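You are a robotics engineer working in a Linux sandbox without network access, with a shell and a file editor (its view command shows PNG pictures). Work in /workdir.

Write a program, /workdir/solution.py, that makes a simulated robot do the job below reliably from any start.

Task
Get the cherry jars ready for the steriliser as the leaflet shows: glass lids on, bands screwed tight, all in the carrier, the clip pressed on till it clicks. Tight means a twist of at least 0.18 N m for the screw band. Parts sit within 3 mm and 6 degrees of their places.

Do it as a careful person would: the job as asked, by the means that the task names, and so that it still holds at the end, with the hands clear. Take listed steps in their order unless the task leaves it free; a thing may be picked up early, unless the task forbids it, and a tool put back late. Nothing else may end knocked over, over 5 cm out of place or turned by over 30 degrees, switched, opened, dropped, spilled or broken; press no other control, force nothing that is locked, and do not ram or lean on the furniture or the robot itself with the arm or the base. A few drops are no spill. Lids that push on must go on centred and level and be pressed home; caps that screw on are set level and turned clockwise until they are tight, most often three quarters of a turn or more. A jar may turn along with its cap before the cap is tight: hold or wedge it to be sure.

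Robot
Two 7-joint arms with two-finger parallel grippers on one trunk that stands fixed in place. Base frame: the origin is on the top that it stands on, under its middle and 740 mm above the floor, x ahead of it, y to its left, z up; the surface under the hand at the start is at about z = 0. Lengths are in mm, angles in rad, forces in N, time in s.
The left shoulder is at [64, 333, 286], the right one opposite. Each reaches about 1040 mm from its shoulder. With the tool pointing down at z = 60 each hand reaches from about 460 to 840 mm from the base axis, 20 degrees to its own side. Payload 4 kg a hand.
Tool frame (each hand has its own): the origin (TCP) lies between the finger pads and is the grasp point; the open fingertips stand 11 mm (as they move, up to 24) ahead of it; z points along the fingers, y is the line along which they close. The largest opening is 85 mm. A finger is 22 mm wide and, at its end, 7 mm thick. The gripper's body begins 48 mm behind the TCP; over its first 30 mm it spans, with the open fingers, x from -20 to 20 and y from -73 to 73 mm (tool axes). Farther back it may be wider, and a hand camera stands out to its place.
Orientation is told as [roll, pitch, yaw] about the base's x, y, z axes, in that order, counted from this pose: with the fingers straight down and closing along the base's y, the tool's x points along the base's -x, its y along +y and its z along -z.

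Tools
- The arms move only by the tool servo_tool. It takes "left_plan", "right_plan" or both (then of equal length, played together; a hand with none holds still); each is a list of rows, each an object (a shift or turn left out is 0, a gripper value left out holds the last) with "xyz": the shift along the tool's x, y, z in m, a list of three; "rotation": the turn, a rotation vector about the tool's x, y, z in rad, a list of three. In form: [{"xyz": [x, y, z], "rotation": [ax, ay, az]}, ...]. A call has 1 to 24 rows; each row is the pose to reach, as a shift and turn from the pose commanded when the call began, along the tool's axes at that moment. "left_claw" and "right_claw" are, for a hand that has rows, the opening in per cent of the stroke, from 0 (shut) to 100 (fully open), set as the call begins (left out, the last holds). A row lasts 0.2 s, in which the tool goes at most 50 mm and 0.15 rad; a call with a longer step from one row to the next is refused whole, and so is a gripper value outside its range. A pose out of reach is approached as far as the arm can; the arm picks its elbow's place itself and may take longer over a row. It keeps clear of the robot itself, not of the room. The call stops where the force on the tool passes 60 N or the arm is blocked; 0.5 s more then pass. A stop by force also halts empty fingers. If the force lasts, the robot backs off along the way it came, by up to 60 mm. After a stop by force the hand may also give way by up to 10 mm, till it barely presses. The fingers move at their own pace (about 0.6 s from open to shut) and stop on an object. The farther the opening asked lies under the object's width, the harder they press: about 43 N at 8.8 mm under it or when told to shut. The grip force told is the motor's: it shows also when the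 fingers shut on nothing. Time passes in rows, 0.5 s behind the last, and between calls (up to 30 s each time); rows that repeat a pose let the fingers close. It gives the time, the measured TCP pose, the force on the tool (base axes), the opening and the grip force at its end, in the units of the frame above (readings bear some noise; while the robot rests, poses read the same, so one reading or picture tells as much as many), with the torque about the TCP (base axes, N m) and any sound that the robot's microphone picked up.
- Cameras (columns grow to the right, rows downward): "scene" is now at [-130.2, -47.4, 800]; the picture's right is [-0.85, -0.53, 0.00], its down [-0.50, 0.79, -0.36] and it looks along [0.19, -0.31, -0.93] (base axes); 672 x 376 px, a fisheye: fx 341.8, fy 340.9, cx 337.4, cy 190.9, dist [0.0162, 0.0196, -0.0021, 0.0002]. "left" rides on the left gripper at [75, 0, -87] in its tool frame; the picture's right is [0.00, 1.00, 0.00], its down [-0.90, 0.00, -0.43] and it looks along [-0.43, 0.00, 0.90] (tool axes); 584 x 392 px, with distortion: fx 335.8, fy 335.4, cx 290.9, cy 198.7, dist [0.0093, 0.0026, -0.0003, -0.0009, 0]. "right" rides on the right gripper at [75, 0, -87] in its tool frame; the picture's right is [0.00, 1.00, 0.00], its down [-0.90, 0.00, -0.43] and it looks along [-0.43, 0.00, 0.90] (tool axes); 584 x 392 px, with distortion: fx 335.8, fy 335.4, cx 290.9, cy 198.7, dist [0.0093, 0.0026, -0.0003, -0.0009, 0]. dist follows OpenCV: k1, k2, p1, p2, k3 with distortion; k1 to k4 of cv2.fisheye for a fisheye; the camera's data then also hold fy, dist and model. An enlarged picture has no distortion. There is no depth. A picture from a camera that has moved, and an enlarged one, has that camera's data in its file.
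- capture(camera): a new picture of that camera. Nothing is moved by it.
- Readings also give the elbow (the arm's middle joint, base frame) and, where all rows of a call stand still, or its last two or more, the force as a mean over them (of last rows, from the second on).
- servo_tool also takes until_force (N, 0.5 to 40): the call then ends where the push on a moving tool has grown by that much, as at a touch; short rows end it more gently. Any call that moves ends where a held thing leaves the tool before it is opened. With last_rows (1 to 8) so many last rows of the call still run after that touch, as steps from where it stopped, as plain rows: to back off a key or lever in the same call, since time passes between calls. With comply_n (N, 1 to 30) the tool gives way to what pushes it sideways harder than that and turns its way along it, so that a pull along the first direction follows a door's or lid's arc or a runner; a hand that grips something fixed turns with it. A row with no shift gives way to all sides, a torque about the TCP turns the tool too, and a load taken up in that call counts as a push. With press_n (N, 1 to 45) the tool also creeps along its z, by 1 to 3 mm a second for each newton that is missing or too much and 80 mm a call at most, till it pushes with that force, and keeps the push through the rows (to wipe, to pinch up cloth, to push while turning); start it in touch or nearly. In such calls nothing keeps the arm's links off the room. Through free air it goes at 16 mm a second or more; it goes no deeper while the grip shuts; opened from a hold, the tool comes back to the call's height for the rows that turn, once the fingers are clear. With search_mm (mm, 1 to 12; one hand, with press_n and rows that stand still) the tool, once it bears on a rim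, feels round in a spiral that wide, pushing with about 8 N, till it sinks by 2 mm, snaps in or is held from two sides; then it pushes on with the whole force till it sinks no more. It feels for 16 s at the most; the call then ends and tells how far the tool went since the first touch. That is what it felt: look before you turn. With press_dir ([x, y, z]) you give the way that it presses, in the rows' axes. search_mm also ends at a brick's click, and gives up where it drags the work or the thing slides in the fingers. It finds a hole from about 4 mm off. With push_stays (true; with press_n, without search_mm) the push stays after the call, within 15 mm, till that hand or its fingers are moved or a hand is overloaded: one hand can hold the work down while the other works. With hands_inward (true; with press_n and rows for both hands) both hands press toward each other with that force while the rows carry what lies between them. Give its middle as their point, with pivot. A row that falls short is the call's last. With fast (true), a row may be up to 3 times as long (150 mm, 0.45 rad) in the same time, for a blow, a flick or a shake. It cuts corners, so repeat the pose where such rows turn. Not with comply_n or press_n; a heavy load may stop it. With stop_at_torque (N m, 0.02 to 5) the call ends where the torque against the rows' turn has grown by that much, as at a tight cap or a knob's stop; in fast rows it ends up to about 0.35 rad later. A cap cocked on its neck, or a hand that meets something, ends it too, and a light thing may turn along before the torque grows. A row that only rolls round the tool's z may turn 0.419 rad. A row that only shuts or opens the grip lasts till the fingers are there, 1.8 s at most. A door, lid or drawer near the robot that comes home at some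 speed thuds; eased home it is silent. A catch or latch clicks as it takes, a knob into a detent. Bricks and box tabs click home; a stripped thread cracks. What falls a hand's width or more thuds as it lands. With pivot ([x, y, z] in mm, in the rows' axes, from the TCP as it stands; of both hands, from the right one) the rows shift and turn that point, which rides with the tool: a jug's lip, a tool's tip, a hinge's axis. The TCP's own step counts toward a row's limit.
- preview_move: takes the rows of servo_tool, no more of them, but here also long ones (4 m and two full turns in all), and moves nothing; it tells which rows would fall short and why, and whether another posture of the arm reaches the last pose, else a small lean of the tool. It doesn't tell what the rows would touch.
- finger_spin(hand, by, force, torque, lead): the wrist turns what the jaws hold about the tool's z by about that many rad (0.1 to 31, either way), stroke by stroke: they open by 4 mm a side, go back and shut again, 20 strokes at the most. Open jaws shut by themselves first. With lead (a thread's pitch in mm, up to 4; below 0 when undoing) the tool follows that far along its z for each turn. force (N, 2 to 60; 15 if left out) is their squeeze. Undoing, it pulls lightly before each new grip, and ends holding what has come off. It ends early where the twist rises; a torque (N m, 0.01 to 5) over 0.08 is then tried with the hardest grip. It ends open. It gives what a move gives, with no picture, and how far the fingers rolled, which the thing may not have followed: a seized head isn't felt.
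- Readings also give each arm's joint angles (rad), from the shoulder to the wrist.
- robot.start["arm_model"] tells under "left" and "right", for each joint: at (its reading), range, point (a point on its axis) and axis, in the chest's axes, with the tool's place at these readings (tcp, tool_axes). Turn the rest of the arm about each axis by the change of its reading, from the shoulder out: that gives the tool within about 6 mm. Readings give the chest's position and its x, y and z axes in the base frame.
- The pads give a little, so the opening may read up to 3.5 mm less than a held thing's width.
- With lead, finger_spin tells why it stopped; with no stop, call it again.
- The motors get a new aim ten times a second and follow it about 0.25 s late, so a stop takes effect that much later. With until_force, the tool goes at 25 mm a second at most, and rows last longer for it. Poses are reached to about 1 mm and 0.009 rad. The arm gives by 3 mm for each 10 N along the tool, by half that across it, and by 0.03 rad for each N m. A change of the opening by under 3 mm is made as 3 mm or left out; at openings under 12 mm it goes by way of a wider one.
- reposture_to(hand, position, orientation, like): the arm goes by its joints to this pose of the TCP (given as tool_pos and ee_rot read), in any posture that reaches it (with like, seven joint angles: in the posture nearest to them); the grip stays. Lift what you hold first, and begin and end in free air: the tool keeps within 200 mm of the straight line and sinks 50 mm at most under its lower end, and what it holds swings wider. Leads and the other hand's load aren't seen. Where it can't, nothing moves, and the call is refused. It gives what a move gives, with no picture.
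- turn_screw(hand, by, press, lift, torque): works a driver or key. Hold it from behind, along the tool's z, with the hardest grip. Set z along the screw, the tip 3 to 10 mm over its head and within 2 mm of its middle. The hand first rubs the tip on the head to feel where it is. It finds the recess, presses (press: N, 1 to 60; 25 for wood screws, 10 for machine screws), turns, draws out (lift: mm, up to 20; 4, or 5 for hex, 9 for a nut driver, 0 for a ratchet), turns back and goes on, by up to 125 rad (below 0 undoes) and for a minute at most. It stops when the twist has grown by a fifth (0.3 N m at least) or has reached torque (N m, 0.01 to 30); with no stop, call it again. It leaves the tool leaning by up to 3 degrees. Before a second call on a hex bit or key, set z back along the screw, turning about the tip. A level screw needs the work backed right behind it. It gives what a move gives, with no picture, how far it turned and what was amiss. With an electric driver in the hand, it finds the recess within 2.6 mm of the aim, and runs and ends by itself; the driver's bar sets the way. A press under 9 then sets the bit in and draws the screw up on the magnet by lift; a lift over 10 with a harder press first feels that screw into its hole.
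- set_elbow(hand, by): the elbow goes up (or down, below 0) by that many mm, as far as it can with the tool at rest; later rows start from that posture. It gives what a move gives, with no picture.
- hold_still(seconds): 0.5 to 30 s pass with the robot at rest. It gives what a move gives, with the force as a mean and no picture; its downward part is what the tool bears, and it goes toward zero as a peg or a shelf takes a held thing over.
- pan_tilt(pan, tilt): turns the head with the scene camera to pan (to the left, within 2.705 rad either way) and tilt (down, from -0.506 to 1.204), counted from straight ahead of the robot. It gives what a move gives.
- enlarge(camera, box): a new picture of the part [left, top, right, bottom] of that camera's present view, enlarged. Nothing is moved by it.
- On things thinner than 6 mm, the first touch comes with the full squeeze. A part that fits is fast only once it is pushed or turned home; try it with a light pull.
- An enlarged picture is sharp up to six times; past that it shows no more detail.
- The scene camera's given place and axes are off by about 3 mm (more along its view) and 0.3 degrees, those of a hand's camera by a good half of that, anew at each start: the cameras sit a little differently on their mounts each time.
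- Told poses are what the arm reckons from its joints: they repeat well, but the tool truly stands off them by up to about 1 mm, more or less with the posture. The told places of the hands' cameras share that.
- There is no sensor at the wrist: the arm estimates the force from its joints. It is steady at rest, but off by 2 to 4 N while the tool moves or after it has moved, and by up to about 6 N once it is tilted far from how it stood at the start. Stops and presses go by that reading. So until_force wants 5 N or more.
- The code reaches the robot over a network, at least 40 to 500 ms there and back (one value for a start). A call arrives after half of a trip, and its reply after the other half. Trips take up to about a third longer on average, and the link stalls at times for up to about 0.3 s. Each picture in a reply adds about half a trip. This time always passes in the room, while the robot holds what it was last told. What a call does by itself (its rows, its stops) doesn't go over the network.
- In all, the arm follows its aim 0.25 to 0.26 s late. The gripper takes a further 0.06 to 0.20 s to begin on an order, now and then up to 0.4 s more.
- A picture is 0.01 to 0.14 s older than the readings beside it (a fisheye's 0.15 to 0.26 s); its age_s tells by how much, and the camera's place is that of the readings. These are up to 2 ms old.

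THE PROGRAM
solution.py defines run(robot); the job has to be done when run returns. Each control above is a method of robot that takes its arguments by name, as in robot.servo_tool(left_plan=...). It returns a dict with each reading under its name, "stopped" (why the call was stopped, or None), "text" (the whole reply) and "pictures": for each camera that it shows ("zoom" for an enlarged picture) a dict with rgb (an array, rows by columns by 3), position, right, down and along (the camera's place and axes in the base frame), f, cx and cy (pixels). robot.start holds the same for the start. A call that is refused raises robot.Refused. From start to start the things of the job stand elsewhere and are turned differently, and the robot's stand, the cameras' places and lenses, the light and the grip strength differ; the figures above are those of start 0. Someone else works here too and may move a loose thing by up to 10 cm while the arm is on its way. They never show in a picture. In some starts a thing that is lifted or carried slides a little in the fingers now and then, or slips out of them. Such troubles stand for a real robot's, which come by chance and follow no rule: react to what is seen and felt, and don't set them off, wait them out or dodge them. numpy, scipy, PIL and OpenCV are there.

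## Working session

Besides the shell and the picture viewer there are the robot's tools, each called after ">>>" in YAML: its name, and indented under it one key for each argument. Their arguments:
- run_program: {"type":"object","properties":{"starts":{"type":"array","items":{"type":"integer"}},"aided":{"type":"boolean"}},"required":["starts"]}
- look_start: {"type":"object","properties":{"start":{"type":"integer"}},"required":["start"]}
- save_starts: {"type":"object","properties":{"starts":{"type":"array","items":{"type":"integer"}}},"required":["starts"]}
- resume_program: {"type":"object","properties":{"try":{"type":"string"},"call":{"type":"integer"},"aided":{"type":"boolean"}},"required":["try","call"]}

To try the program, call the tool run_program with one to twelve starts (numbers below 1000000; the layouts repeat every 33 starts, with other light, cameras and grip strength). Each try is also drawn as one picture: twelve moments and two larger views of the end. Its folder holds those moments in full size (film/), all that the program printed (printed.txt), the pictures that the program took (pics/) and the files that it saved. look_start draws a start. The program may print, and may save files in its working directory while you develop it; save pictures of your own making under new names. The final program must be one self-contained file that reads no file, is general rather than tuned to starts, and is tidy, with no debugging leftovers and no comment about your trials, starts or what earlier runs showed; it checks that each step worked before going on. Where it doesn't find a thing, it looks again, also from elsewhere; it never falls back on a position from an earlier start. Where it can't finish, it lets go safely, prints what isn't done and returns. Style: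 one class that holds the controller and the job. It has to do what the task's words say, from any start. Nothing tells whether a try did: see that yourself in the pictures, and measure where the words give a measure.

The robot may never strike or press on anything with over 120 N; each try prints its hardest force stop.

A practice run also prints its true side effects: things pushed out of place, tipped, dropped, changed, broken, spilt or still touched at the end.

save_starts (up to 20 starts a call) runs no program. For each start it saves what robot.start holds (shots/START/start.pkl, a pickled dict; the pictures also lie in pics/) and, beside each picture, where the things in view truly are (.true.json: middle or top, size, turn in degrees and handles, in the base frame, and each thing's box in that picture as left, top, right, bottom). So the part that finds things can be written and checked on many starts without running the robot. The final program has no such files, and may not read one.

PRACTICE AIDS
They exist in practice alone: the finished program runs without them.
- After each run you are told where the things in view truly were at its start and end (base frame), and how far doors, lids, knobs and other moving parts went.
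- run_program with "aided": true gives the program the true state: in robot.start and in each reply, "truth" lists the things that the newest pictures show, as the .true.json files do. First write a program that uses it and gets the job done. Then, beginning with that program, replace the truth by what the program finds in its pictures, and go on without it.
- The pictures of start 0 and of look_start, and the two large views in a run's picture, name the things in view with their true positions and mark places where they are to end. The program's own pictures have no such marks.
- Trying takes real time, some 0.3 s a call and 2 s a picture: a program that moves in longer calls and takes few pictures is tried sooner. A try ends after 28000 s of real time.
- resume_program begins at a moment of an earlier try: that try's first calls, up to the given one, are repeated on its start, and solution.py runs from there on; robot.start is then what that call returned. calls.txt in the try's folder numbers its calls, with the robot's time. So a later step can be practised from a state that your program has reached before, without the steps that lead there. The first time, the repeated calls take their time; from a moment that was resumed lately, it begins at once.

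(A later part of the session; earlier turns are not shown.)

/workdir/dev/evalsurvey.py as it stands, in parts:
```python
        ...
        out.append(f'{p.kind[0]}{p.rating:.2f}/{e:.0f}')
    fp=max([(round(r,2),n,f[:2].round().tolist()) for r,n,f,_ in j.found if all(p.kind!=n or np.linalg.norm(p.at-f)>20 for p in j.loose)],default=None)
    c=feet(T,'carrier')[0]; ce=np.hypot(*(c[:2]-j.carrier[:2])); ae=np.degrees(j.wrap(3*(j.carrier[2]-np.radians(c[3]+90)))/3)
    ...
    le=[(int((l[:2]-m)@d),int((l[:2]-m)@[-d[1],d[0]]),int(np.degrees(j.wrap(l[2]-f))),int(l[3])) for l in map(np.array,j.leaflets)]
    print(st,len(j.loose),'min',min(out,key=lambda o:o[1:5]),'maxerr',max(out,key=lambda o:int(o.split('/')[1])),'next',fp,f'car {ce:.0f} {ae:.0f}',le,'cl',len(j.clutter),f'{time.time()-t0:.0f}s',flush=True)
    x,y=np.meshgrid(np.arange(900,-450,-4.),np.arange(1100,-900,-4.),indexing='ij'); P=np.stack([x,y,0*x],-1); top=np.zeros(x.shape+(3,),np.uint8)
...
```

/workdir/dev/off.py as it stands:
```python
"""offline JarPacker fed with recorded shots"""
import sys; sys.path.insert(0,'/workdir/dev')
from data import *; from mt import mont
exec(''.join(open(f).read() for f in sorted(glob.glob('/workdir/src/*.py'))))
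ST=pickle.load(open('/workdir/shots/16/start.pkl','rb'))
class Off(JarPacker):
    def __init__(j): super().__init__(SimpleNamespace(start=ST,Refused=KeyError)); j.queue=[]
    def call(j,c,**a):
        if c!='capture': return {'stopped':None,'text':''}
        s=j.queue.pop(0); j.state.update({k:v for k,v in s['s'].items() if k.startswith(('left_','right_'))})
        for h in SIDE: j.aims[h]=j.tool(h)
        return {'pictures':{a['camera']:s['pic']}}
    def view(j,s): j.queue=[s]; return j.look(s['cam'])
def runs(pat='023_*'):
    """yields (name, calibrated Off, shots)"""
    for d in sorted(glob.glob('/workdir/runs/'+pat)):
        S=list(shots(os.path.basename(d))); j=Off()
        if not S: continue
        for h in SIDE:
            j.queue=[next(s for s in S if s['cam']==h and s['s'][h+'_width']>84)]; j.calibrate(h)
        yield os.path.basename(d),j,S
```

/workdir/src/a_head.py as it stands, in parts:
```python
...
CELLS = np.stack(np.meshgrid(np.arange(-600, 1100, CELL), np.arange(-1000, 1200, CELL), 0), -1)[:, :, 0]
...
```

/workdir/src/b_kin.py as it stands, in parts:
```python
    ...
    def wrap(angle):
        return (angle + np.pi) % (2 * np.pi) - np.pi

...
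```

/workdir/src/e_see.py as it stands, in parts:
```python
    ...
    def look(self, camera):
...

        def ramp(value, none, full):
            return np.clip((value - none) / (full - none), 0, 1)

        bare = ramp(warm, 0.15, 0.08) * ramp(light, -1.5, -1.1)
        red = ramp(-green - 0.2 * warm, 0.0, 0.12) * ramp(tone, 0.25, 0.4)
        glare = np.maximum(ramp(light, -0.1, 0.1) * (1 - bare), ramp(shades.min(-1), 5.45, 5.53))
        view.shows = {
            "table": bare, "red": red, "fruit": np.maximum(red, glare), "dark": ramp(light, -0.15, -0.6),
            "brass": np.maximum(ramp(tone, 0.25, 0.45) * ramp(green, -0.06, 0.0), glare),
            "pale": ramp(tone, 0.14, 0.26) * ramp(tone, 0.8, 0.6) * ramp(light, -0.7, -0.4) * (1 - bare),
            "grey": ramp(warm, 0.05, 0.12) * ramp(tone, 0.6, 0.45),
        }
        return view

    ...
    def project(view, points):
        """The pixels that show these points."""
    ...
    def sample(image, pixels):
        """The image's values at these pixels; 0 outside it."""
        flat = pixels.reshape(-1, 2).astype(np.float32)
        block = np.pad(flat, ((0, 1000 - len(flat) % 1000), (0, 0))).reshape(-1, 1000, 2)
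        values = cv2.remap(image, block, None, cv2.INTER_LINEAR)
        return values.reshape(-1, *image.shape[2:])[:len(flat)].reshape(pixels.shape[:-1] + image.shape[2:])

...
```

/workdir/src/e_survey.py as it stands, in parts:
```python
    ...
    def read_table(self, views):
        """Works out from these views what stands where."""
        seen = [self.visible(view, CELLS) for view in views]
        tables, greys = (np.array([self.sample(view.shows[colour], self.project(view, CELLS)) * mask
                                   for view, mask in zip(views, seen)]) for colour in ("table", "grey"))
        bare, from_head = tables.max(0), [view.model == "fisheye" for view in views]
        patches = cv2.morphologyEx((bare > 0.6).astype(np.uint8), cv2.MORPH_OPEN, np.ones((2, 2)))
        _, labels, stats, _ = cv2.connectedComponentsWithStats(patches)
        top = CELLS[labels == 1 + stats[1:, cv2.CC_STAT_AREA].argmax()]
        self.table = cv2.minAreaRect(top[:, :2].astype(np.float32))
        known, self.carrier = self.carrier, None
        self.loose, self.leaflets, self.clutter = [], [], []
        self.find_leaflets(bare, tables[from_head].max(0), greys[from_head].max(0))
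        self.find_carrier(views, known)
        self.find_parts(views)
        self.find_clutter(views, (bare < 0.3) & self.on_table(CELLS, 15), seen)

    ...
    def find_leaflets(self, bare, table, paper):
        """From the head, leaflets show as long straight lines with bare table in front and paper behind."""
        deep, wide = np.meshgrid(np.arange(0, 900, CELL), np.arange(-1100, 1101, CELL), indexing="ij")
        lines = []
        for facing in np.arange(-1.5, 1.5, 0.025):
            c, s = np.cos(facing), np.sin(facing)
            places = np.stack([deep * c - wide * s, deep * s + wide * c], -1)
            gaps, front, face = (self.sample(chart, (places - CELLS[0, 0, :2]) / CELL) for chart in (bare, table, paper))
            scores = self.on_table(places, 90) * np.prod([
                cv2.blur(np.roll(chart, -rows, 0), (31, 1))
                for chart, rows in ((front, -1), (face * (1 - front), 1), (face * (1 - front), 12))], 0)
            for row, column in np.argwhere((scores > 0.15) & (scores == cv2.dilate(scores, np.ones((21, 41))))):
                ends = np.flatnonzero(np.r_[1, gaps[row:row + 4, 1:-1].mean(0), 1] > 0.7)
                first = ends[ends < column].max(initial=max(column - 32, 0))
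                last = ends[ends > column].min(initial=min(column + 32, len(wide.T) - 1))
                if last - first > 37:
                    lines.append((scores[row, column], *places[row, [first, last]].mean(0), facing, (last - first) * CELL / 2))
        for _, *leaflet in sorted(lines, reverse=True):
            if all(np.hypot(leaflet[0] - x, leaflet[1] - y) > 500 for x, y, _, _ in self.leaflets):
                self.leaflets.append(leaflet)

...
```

View /workdir/dev/t.jpg

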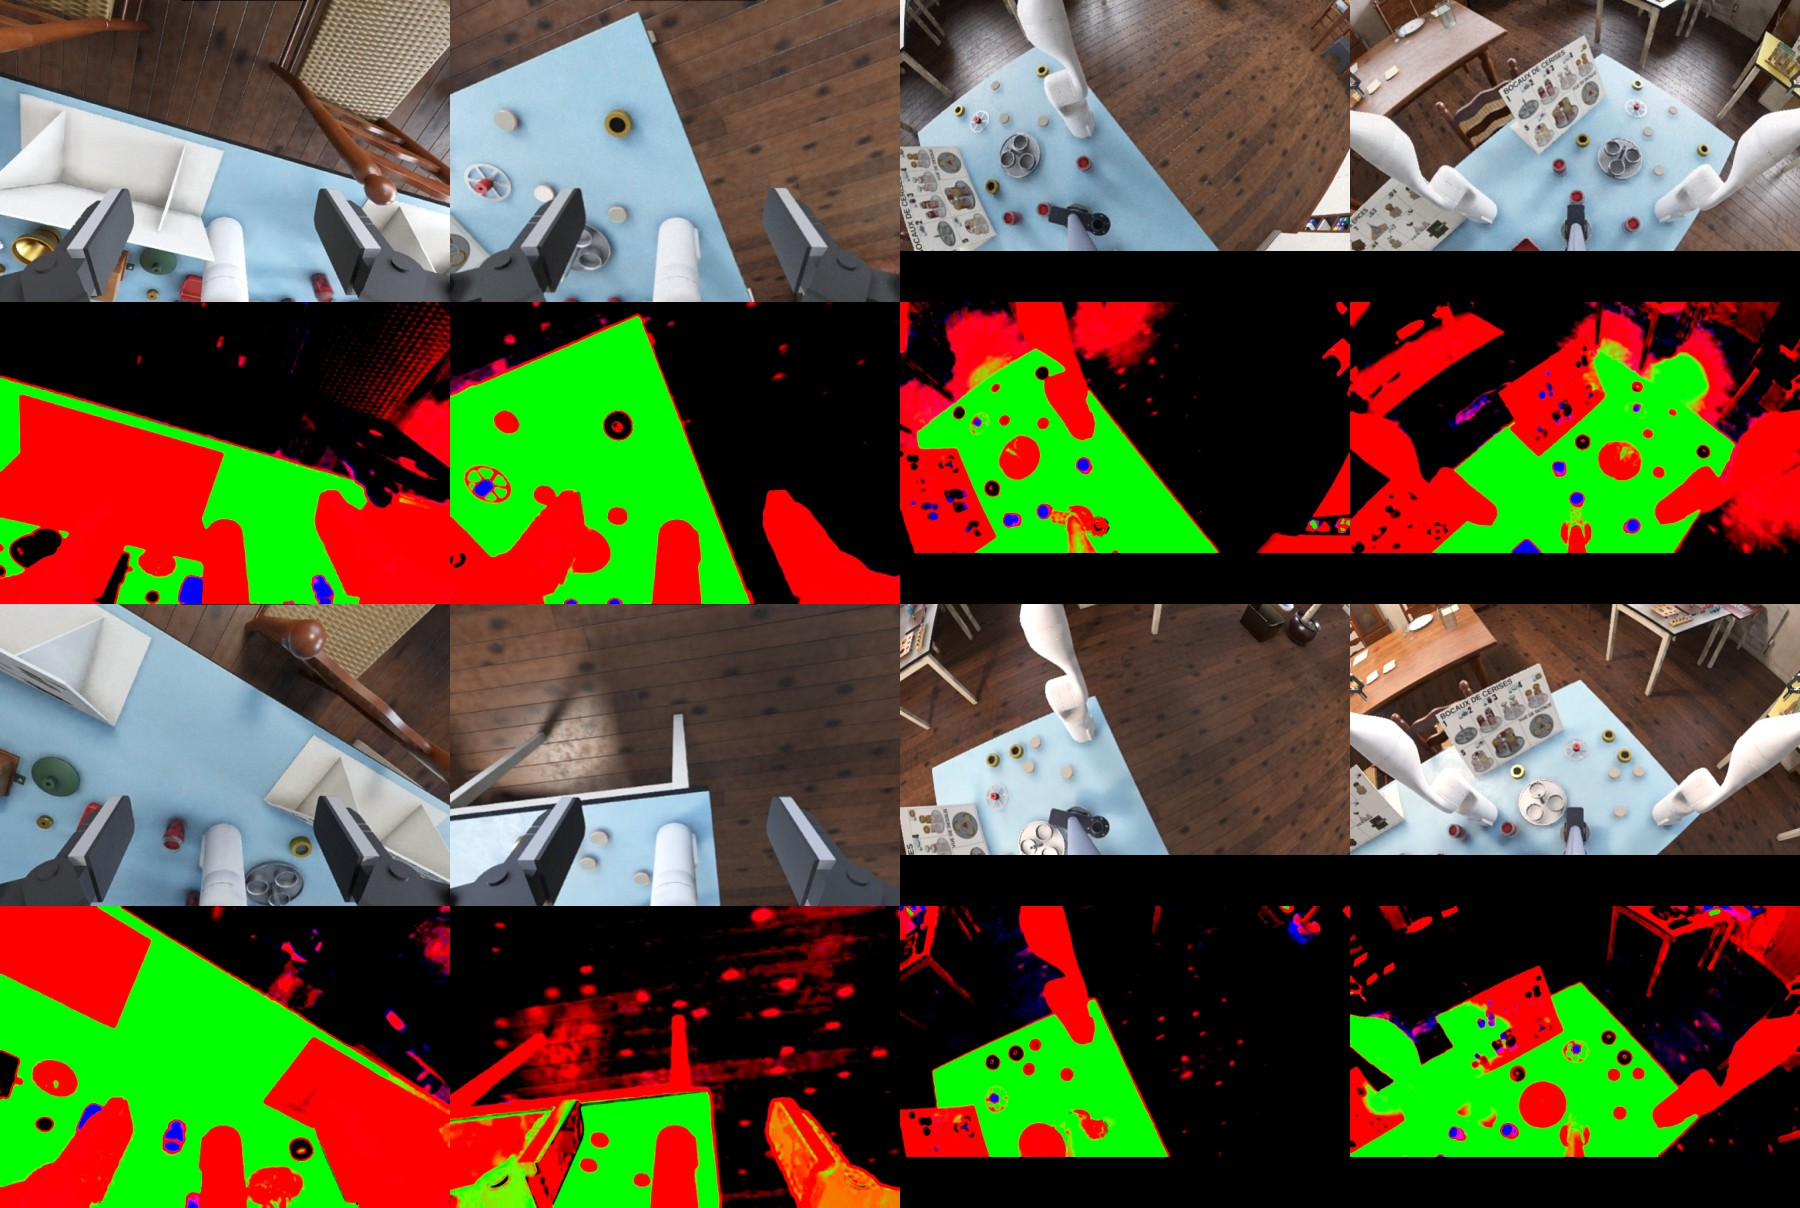

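```bash
cd /workdir && python - <<'E'
import re
p='src/e_see.py'; s=open(p).read()
s=s.replace('''            "table": bare, "red": red,''','''            "table": bare, "blue": bare * ramp(tone, 0.13, 0.07), "red": red,''')
s=s.replace('''"red": red, "fruit": np.maximum(red, glare), "dark": ramp(light, -0.15, -0.6),
''','''"red": red, "fruit": np.maximum(red, glare),
            "dark": ramp(light, -0.15, -0.6),
''')
open(p,'w').write(s)
p='src/e_survey.py'; s=open(p).read()
s=s.replace('''        tables, greys = (np.array([self.sample(view.shows[colour], self.project(view, CELLS)) * mask
                                   for view, mask in zip(views, seen)]) for colour in ("table", "grey"))''','''        tables, blues, greys = (np.array([self.sample(view.shows[colour], self.project(view, CELLS)) * mask
                                          for view, mask in zip(views, seen)]) for colour in ("table", "blue", "grey"))''')
s=s.replace("cv2.morphologyEx((bare > 0.6).astype(np.uint8), cv2.MORPH_OPEN, np.ones((2, 2)))","cv2.morphologyEx((blues.max(0) > 0.6).astype(np.uint8), cv2.MORPH_OPEN, np.ones((2, 2)))")
s=s.replace('''        for facing in np.arange(-1.5, 1.5, 0.025):
''','''        _, size, degrees = self.table
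        across = self.wrap(2 * np.radians(degrees + 90 * (size[0] > size[1]))) / 2
        for facing in across + np.arange(-0.2, 0.21, 0.02):
''')
open(p,'w').write(s)
p='dev/evalsurvey.py'; s=open(p).read()
s=s.replace("'cl',len(j.clutter)","'tab',np.round(j.table[1]),int(np.degrees(j.wrap(2*(np.radians(j.table[2]+90*(j.table[1][0]>j.table[1][1]))-f))/2)),'cl',len(j.clutter)").replace("round(r,2),n,f[:2].round().tolist()","round(float(r),2),n")
open(p,'w').write(s)
E
export OMP_NUM_THREADS=1; (python dev/evalsurvey.py '024_*' > /tmp/b.txt; cp dev/t.jpg /tmp/t24.jpg) & sleep 1; python dev/evalsurvey.py '023_*' > /tmp/a.txt; wait; cat /tmp/a.txt /tmp/b.txt
```

```text
16 9 min j0.43/7 maxerr l0.45/7 next (0.21, 'jar') car 3 -0 [(6, 1, 0, 220), (14, 800, -1, 220)] tab [ 820. 1560.] 0 cl 31 5s
33 10 min j0.41/11 maxerr b0.67/16 next (0.3, 'jar') car 10 0 [(1, 798, 1, 230), (13, -7, 0, 220)] tab [ 835. 1872.] 0 cl 43 6s
34 10 min j0.36/5 maxerr b0.68/5 next (0.21, 'lid') car 1 2 [(6, 803, 0, 225), (8, 2, -1, 215)] tab [1747.  823.] 0 cl 24 5s
37 10 min c0.38/8 maxerr l0.44/13 next (0.17, 'lid') car 7 -1 [(8, 808, 1, 225), (7, -26, 1, 190)] tab [ 828. 1760.] 0 cl 30 4s
38 10 min l0.49/8 maxerr l0.54/205 next (0.17, 'lid') car 6 -0 [(-11, 837, 2, 230), (5, -3, 1, 220)] tab [ 824. 1745.] 0 cl 35 7s
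39 10 min c0.36/1 maxerr l0.51/9 next (0.19, 'band') car 1 1 [(2, -5, 0, 225), (13, 824, 0, 225)] tab [ 830. 1634.] 0 cl 18 5s
40 10 min c0.37/4 maxerr b0.77/4 next (0.38, 'jar') car 2 -1 [(44, 802, -1, 225), (4, 1, 1, 220)] tab [ 830. 1724.] -1 cl 28 4s
44 10 min l0.45/5 maxerr j0.58/13 next (0.21, 'jar') car 5 1 [(8, 803, -1, 230), (7, -19, 1, 225)] tab [ 832. 1859.] 0 cl 36 6s
46 10 min l0.44/11 maxerr j0.54/17 next (0.36, 'jar') car 9 1 [(9, 806, 1, 230), (10, 0, 0, 220)] tab [ 835. 1872.] 0 cl 30 6s
48 10 min l0.49/5 maxerr j0.71/8 next (0.17, 'band') car 4 1 [(-4, 777, 1, 225), (10, -6, -1, 225)] tab [ 829. 1859.] 1 cl 31 6s
60 10 min l0.45/2 maxerr l0.53/267 next (0.14, 'lid') car 2 1 [(-10, 822, 0, 225), (0, -2, 1, 215)] tab [ 833. 1845.] 0 cl 29 6s
61 10 min l0.49/4 maxerr b0.73/4 next (0.19, 'jar') car 1 -0 [(-22, 794, 1, 230), (0, -1, 0, 215)] tab [1854.  822.] 1 cl 34 6s
100 10 min l0.40/2 maxerr b0.79/6 next (0.28, 'jar') car 6 0 [(6, 805, 1, 230), (7, 5, -1, 220)] tab [1757.  831.] 0 cl 31 5s
101 10 min l0.55/5 maxerr b0.79/6 next (0.18, 'lid') car 7 -1 [(28, 804, -2, 230), (2, 0, 0, 215)] tab [1854.  831.] -2 cl 39 6s
102 10 min l0.46/8 maxerr l0.46/8 next (0.18, 'lid') car 2 -0 [(4, -1, 0, 220), (-2, 772, -3, 205)] tab [ 825. 1669.] 1 cl 38 6s
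103 10 min l0.46/4 maxerr b0.81/8 next (0.32, 'jar') car 6 -1 [(-6, 805, 0, 230), (-2, 3, 0, 215)] tab [ 830. 1757.] 0 cl 29 5s
104 10 min l0.47/6 maxerr l0.47/204 next (0.21, 'lid') car 7 0 [(-1, 837, 2, 230), (14, -16, -1, 200)] tab [ 822. 1748.] 0 cl 28 6s
105 10 min c0.42/5 maxerr l0.54/10 next (0.16, 'band') car 4 -1 [(12, 824, 0, 230), (3, -4, 0, 225)] tab [ 829. 1630.] 0 cl 26 5s
106 10 min l0.44/8 maxerr l0.51/9 next (0.41, 'jar') car 8 -2 [(29, 794, 0, 225), (5, 0, 0, 220)] tab [ 834. 1712.] -1 cl 26 6s
107 10 min c0.41/3 maxerr l0.51/5 next (0.16, 'lid') car 3 -1 [(6, -3, 0, 215), (13, 775, -1, 195)] tab [ 817. 1604.] 0 cl 37 5s
108 10 min l0.40/2 maxerr j0.56/4 next (0.23, 'jar') car 1 0 [(1, 785, 0, 230), (1, 5, 0, 220)] tab [1731.  821.] 0 cl 27 6s
109 10 min l0.51/6 maxerr l0.53/7 next (0.29, 'band') car 1 -1 [(5, 806, 0, 230), (5, 0, 0, 215)] tab [ 820. 1560.] 0 cl 28 5s
99 10 min j0.37/12 maxerr j0.37/12 next (0.36, 'jar') car 1 1 [(0, 796, 0, 230), (10, -11, 1, 230)] tab [ 831. 1861.] 0 cl 44 6s
```

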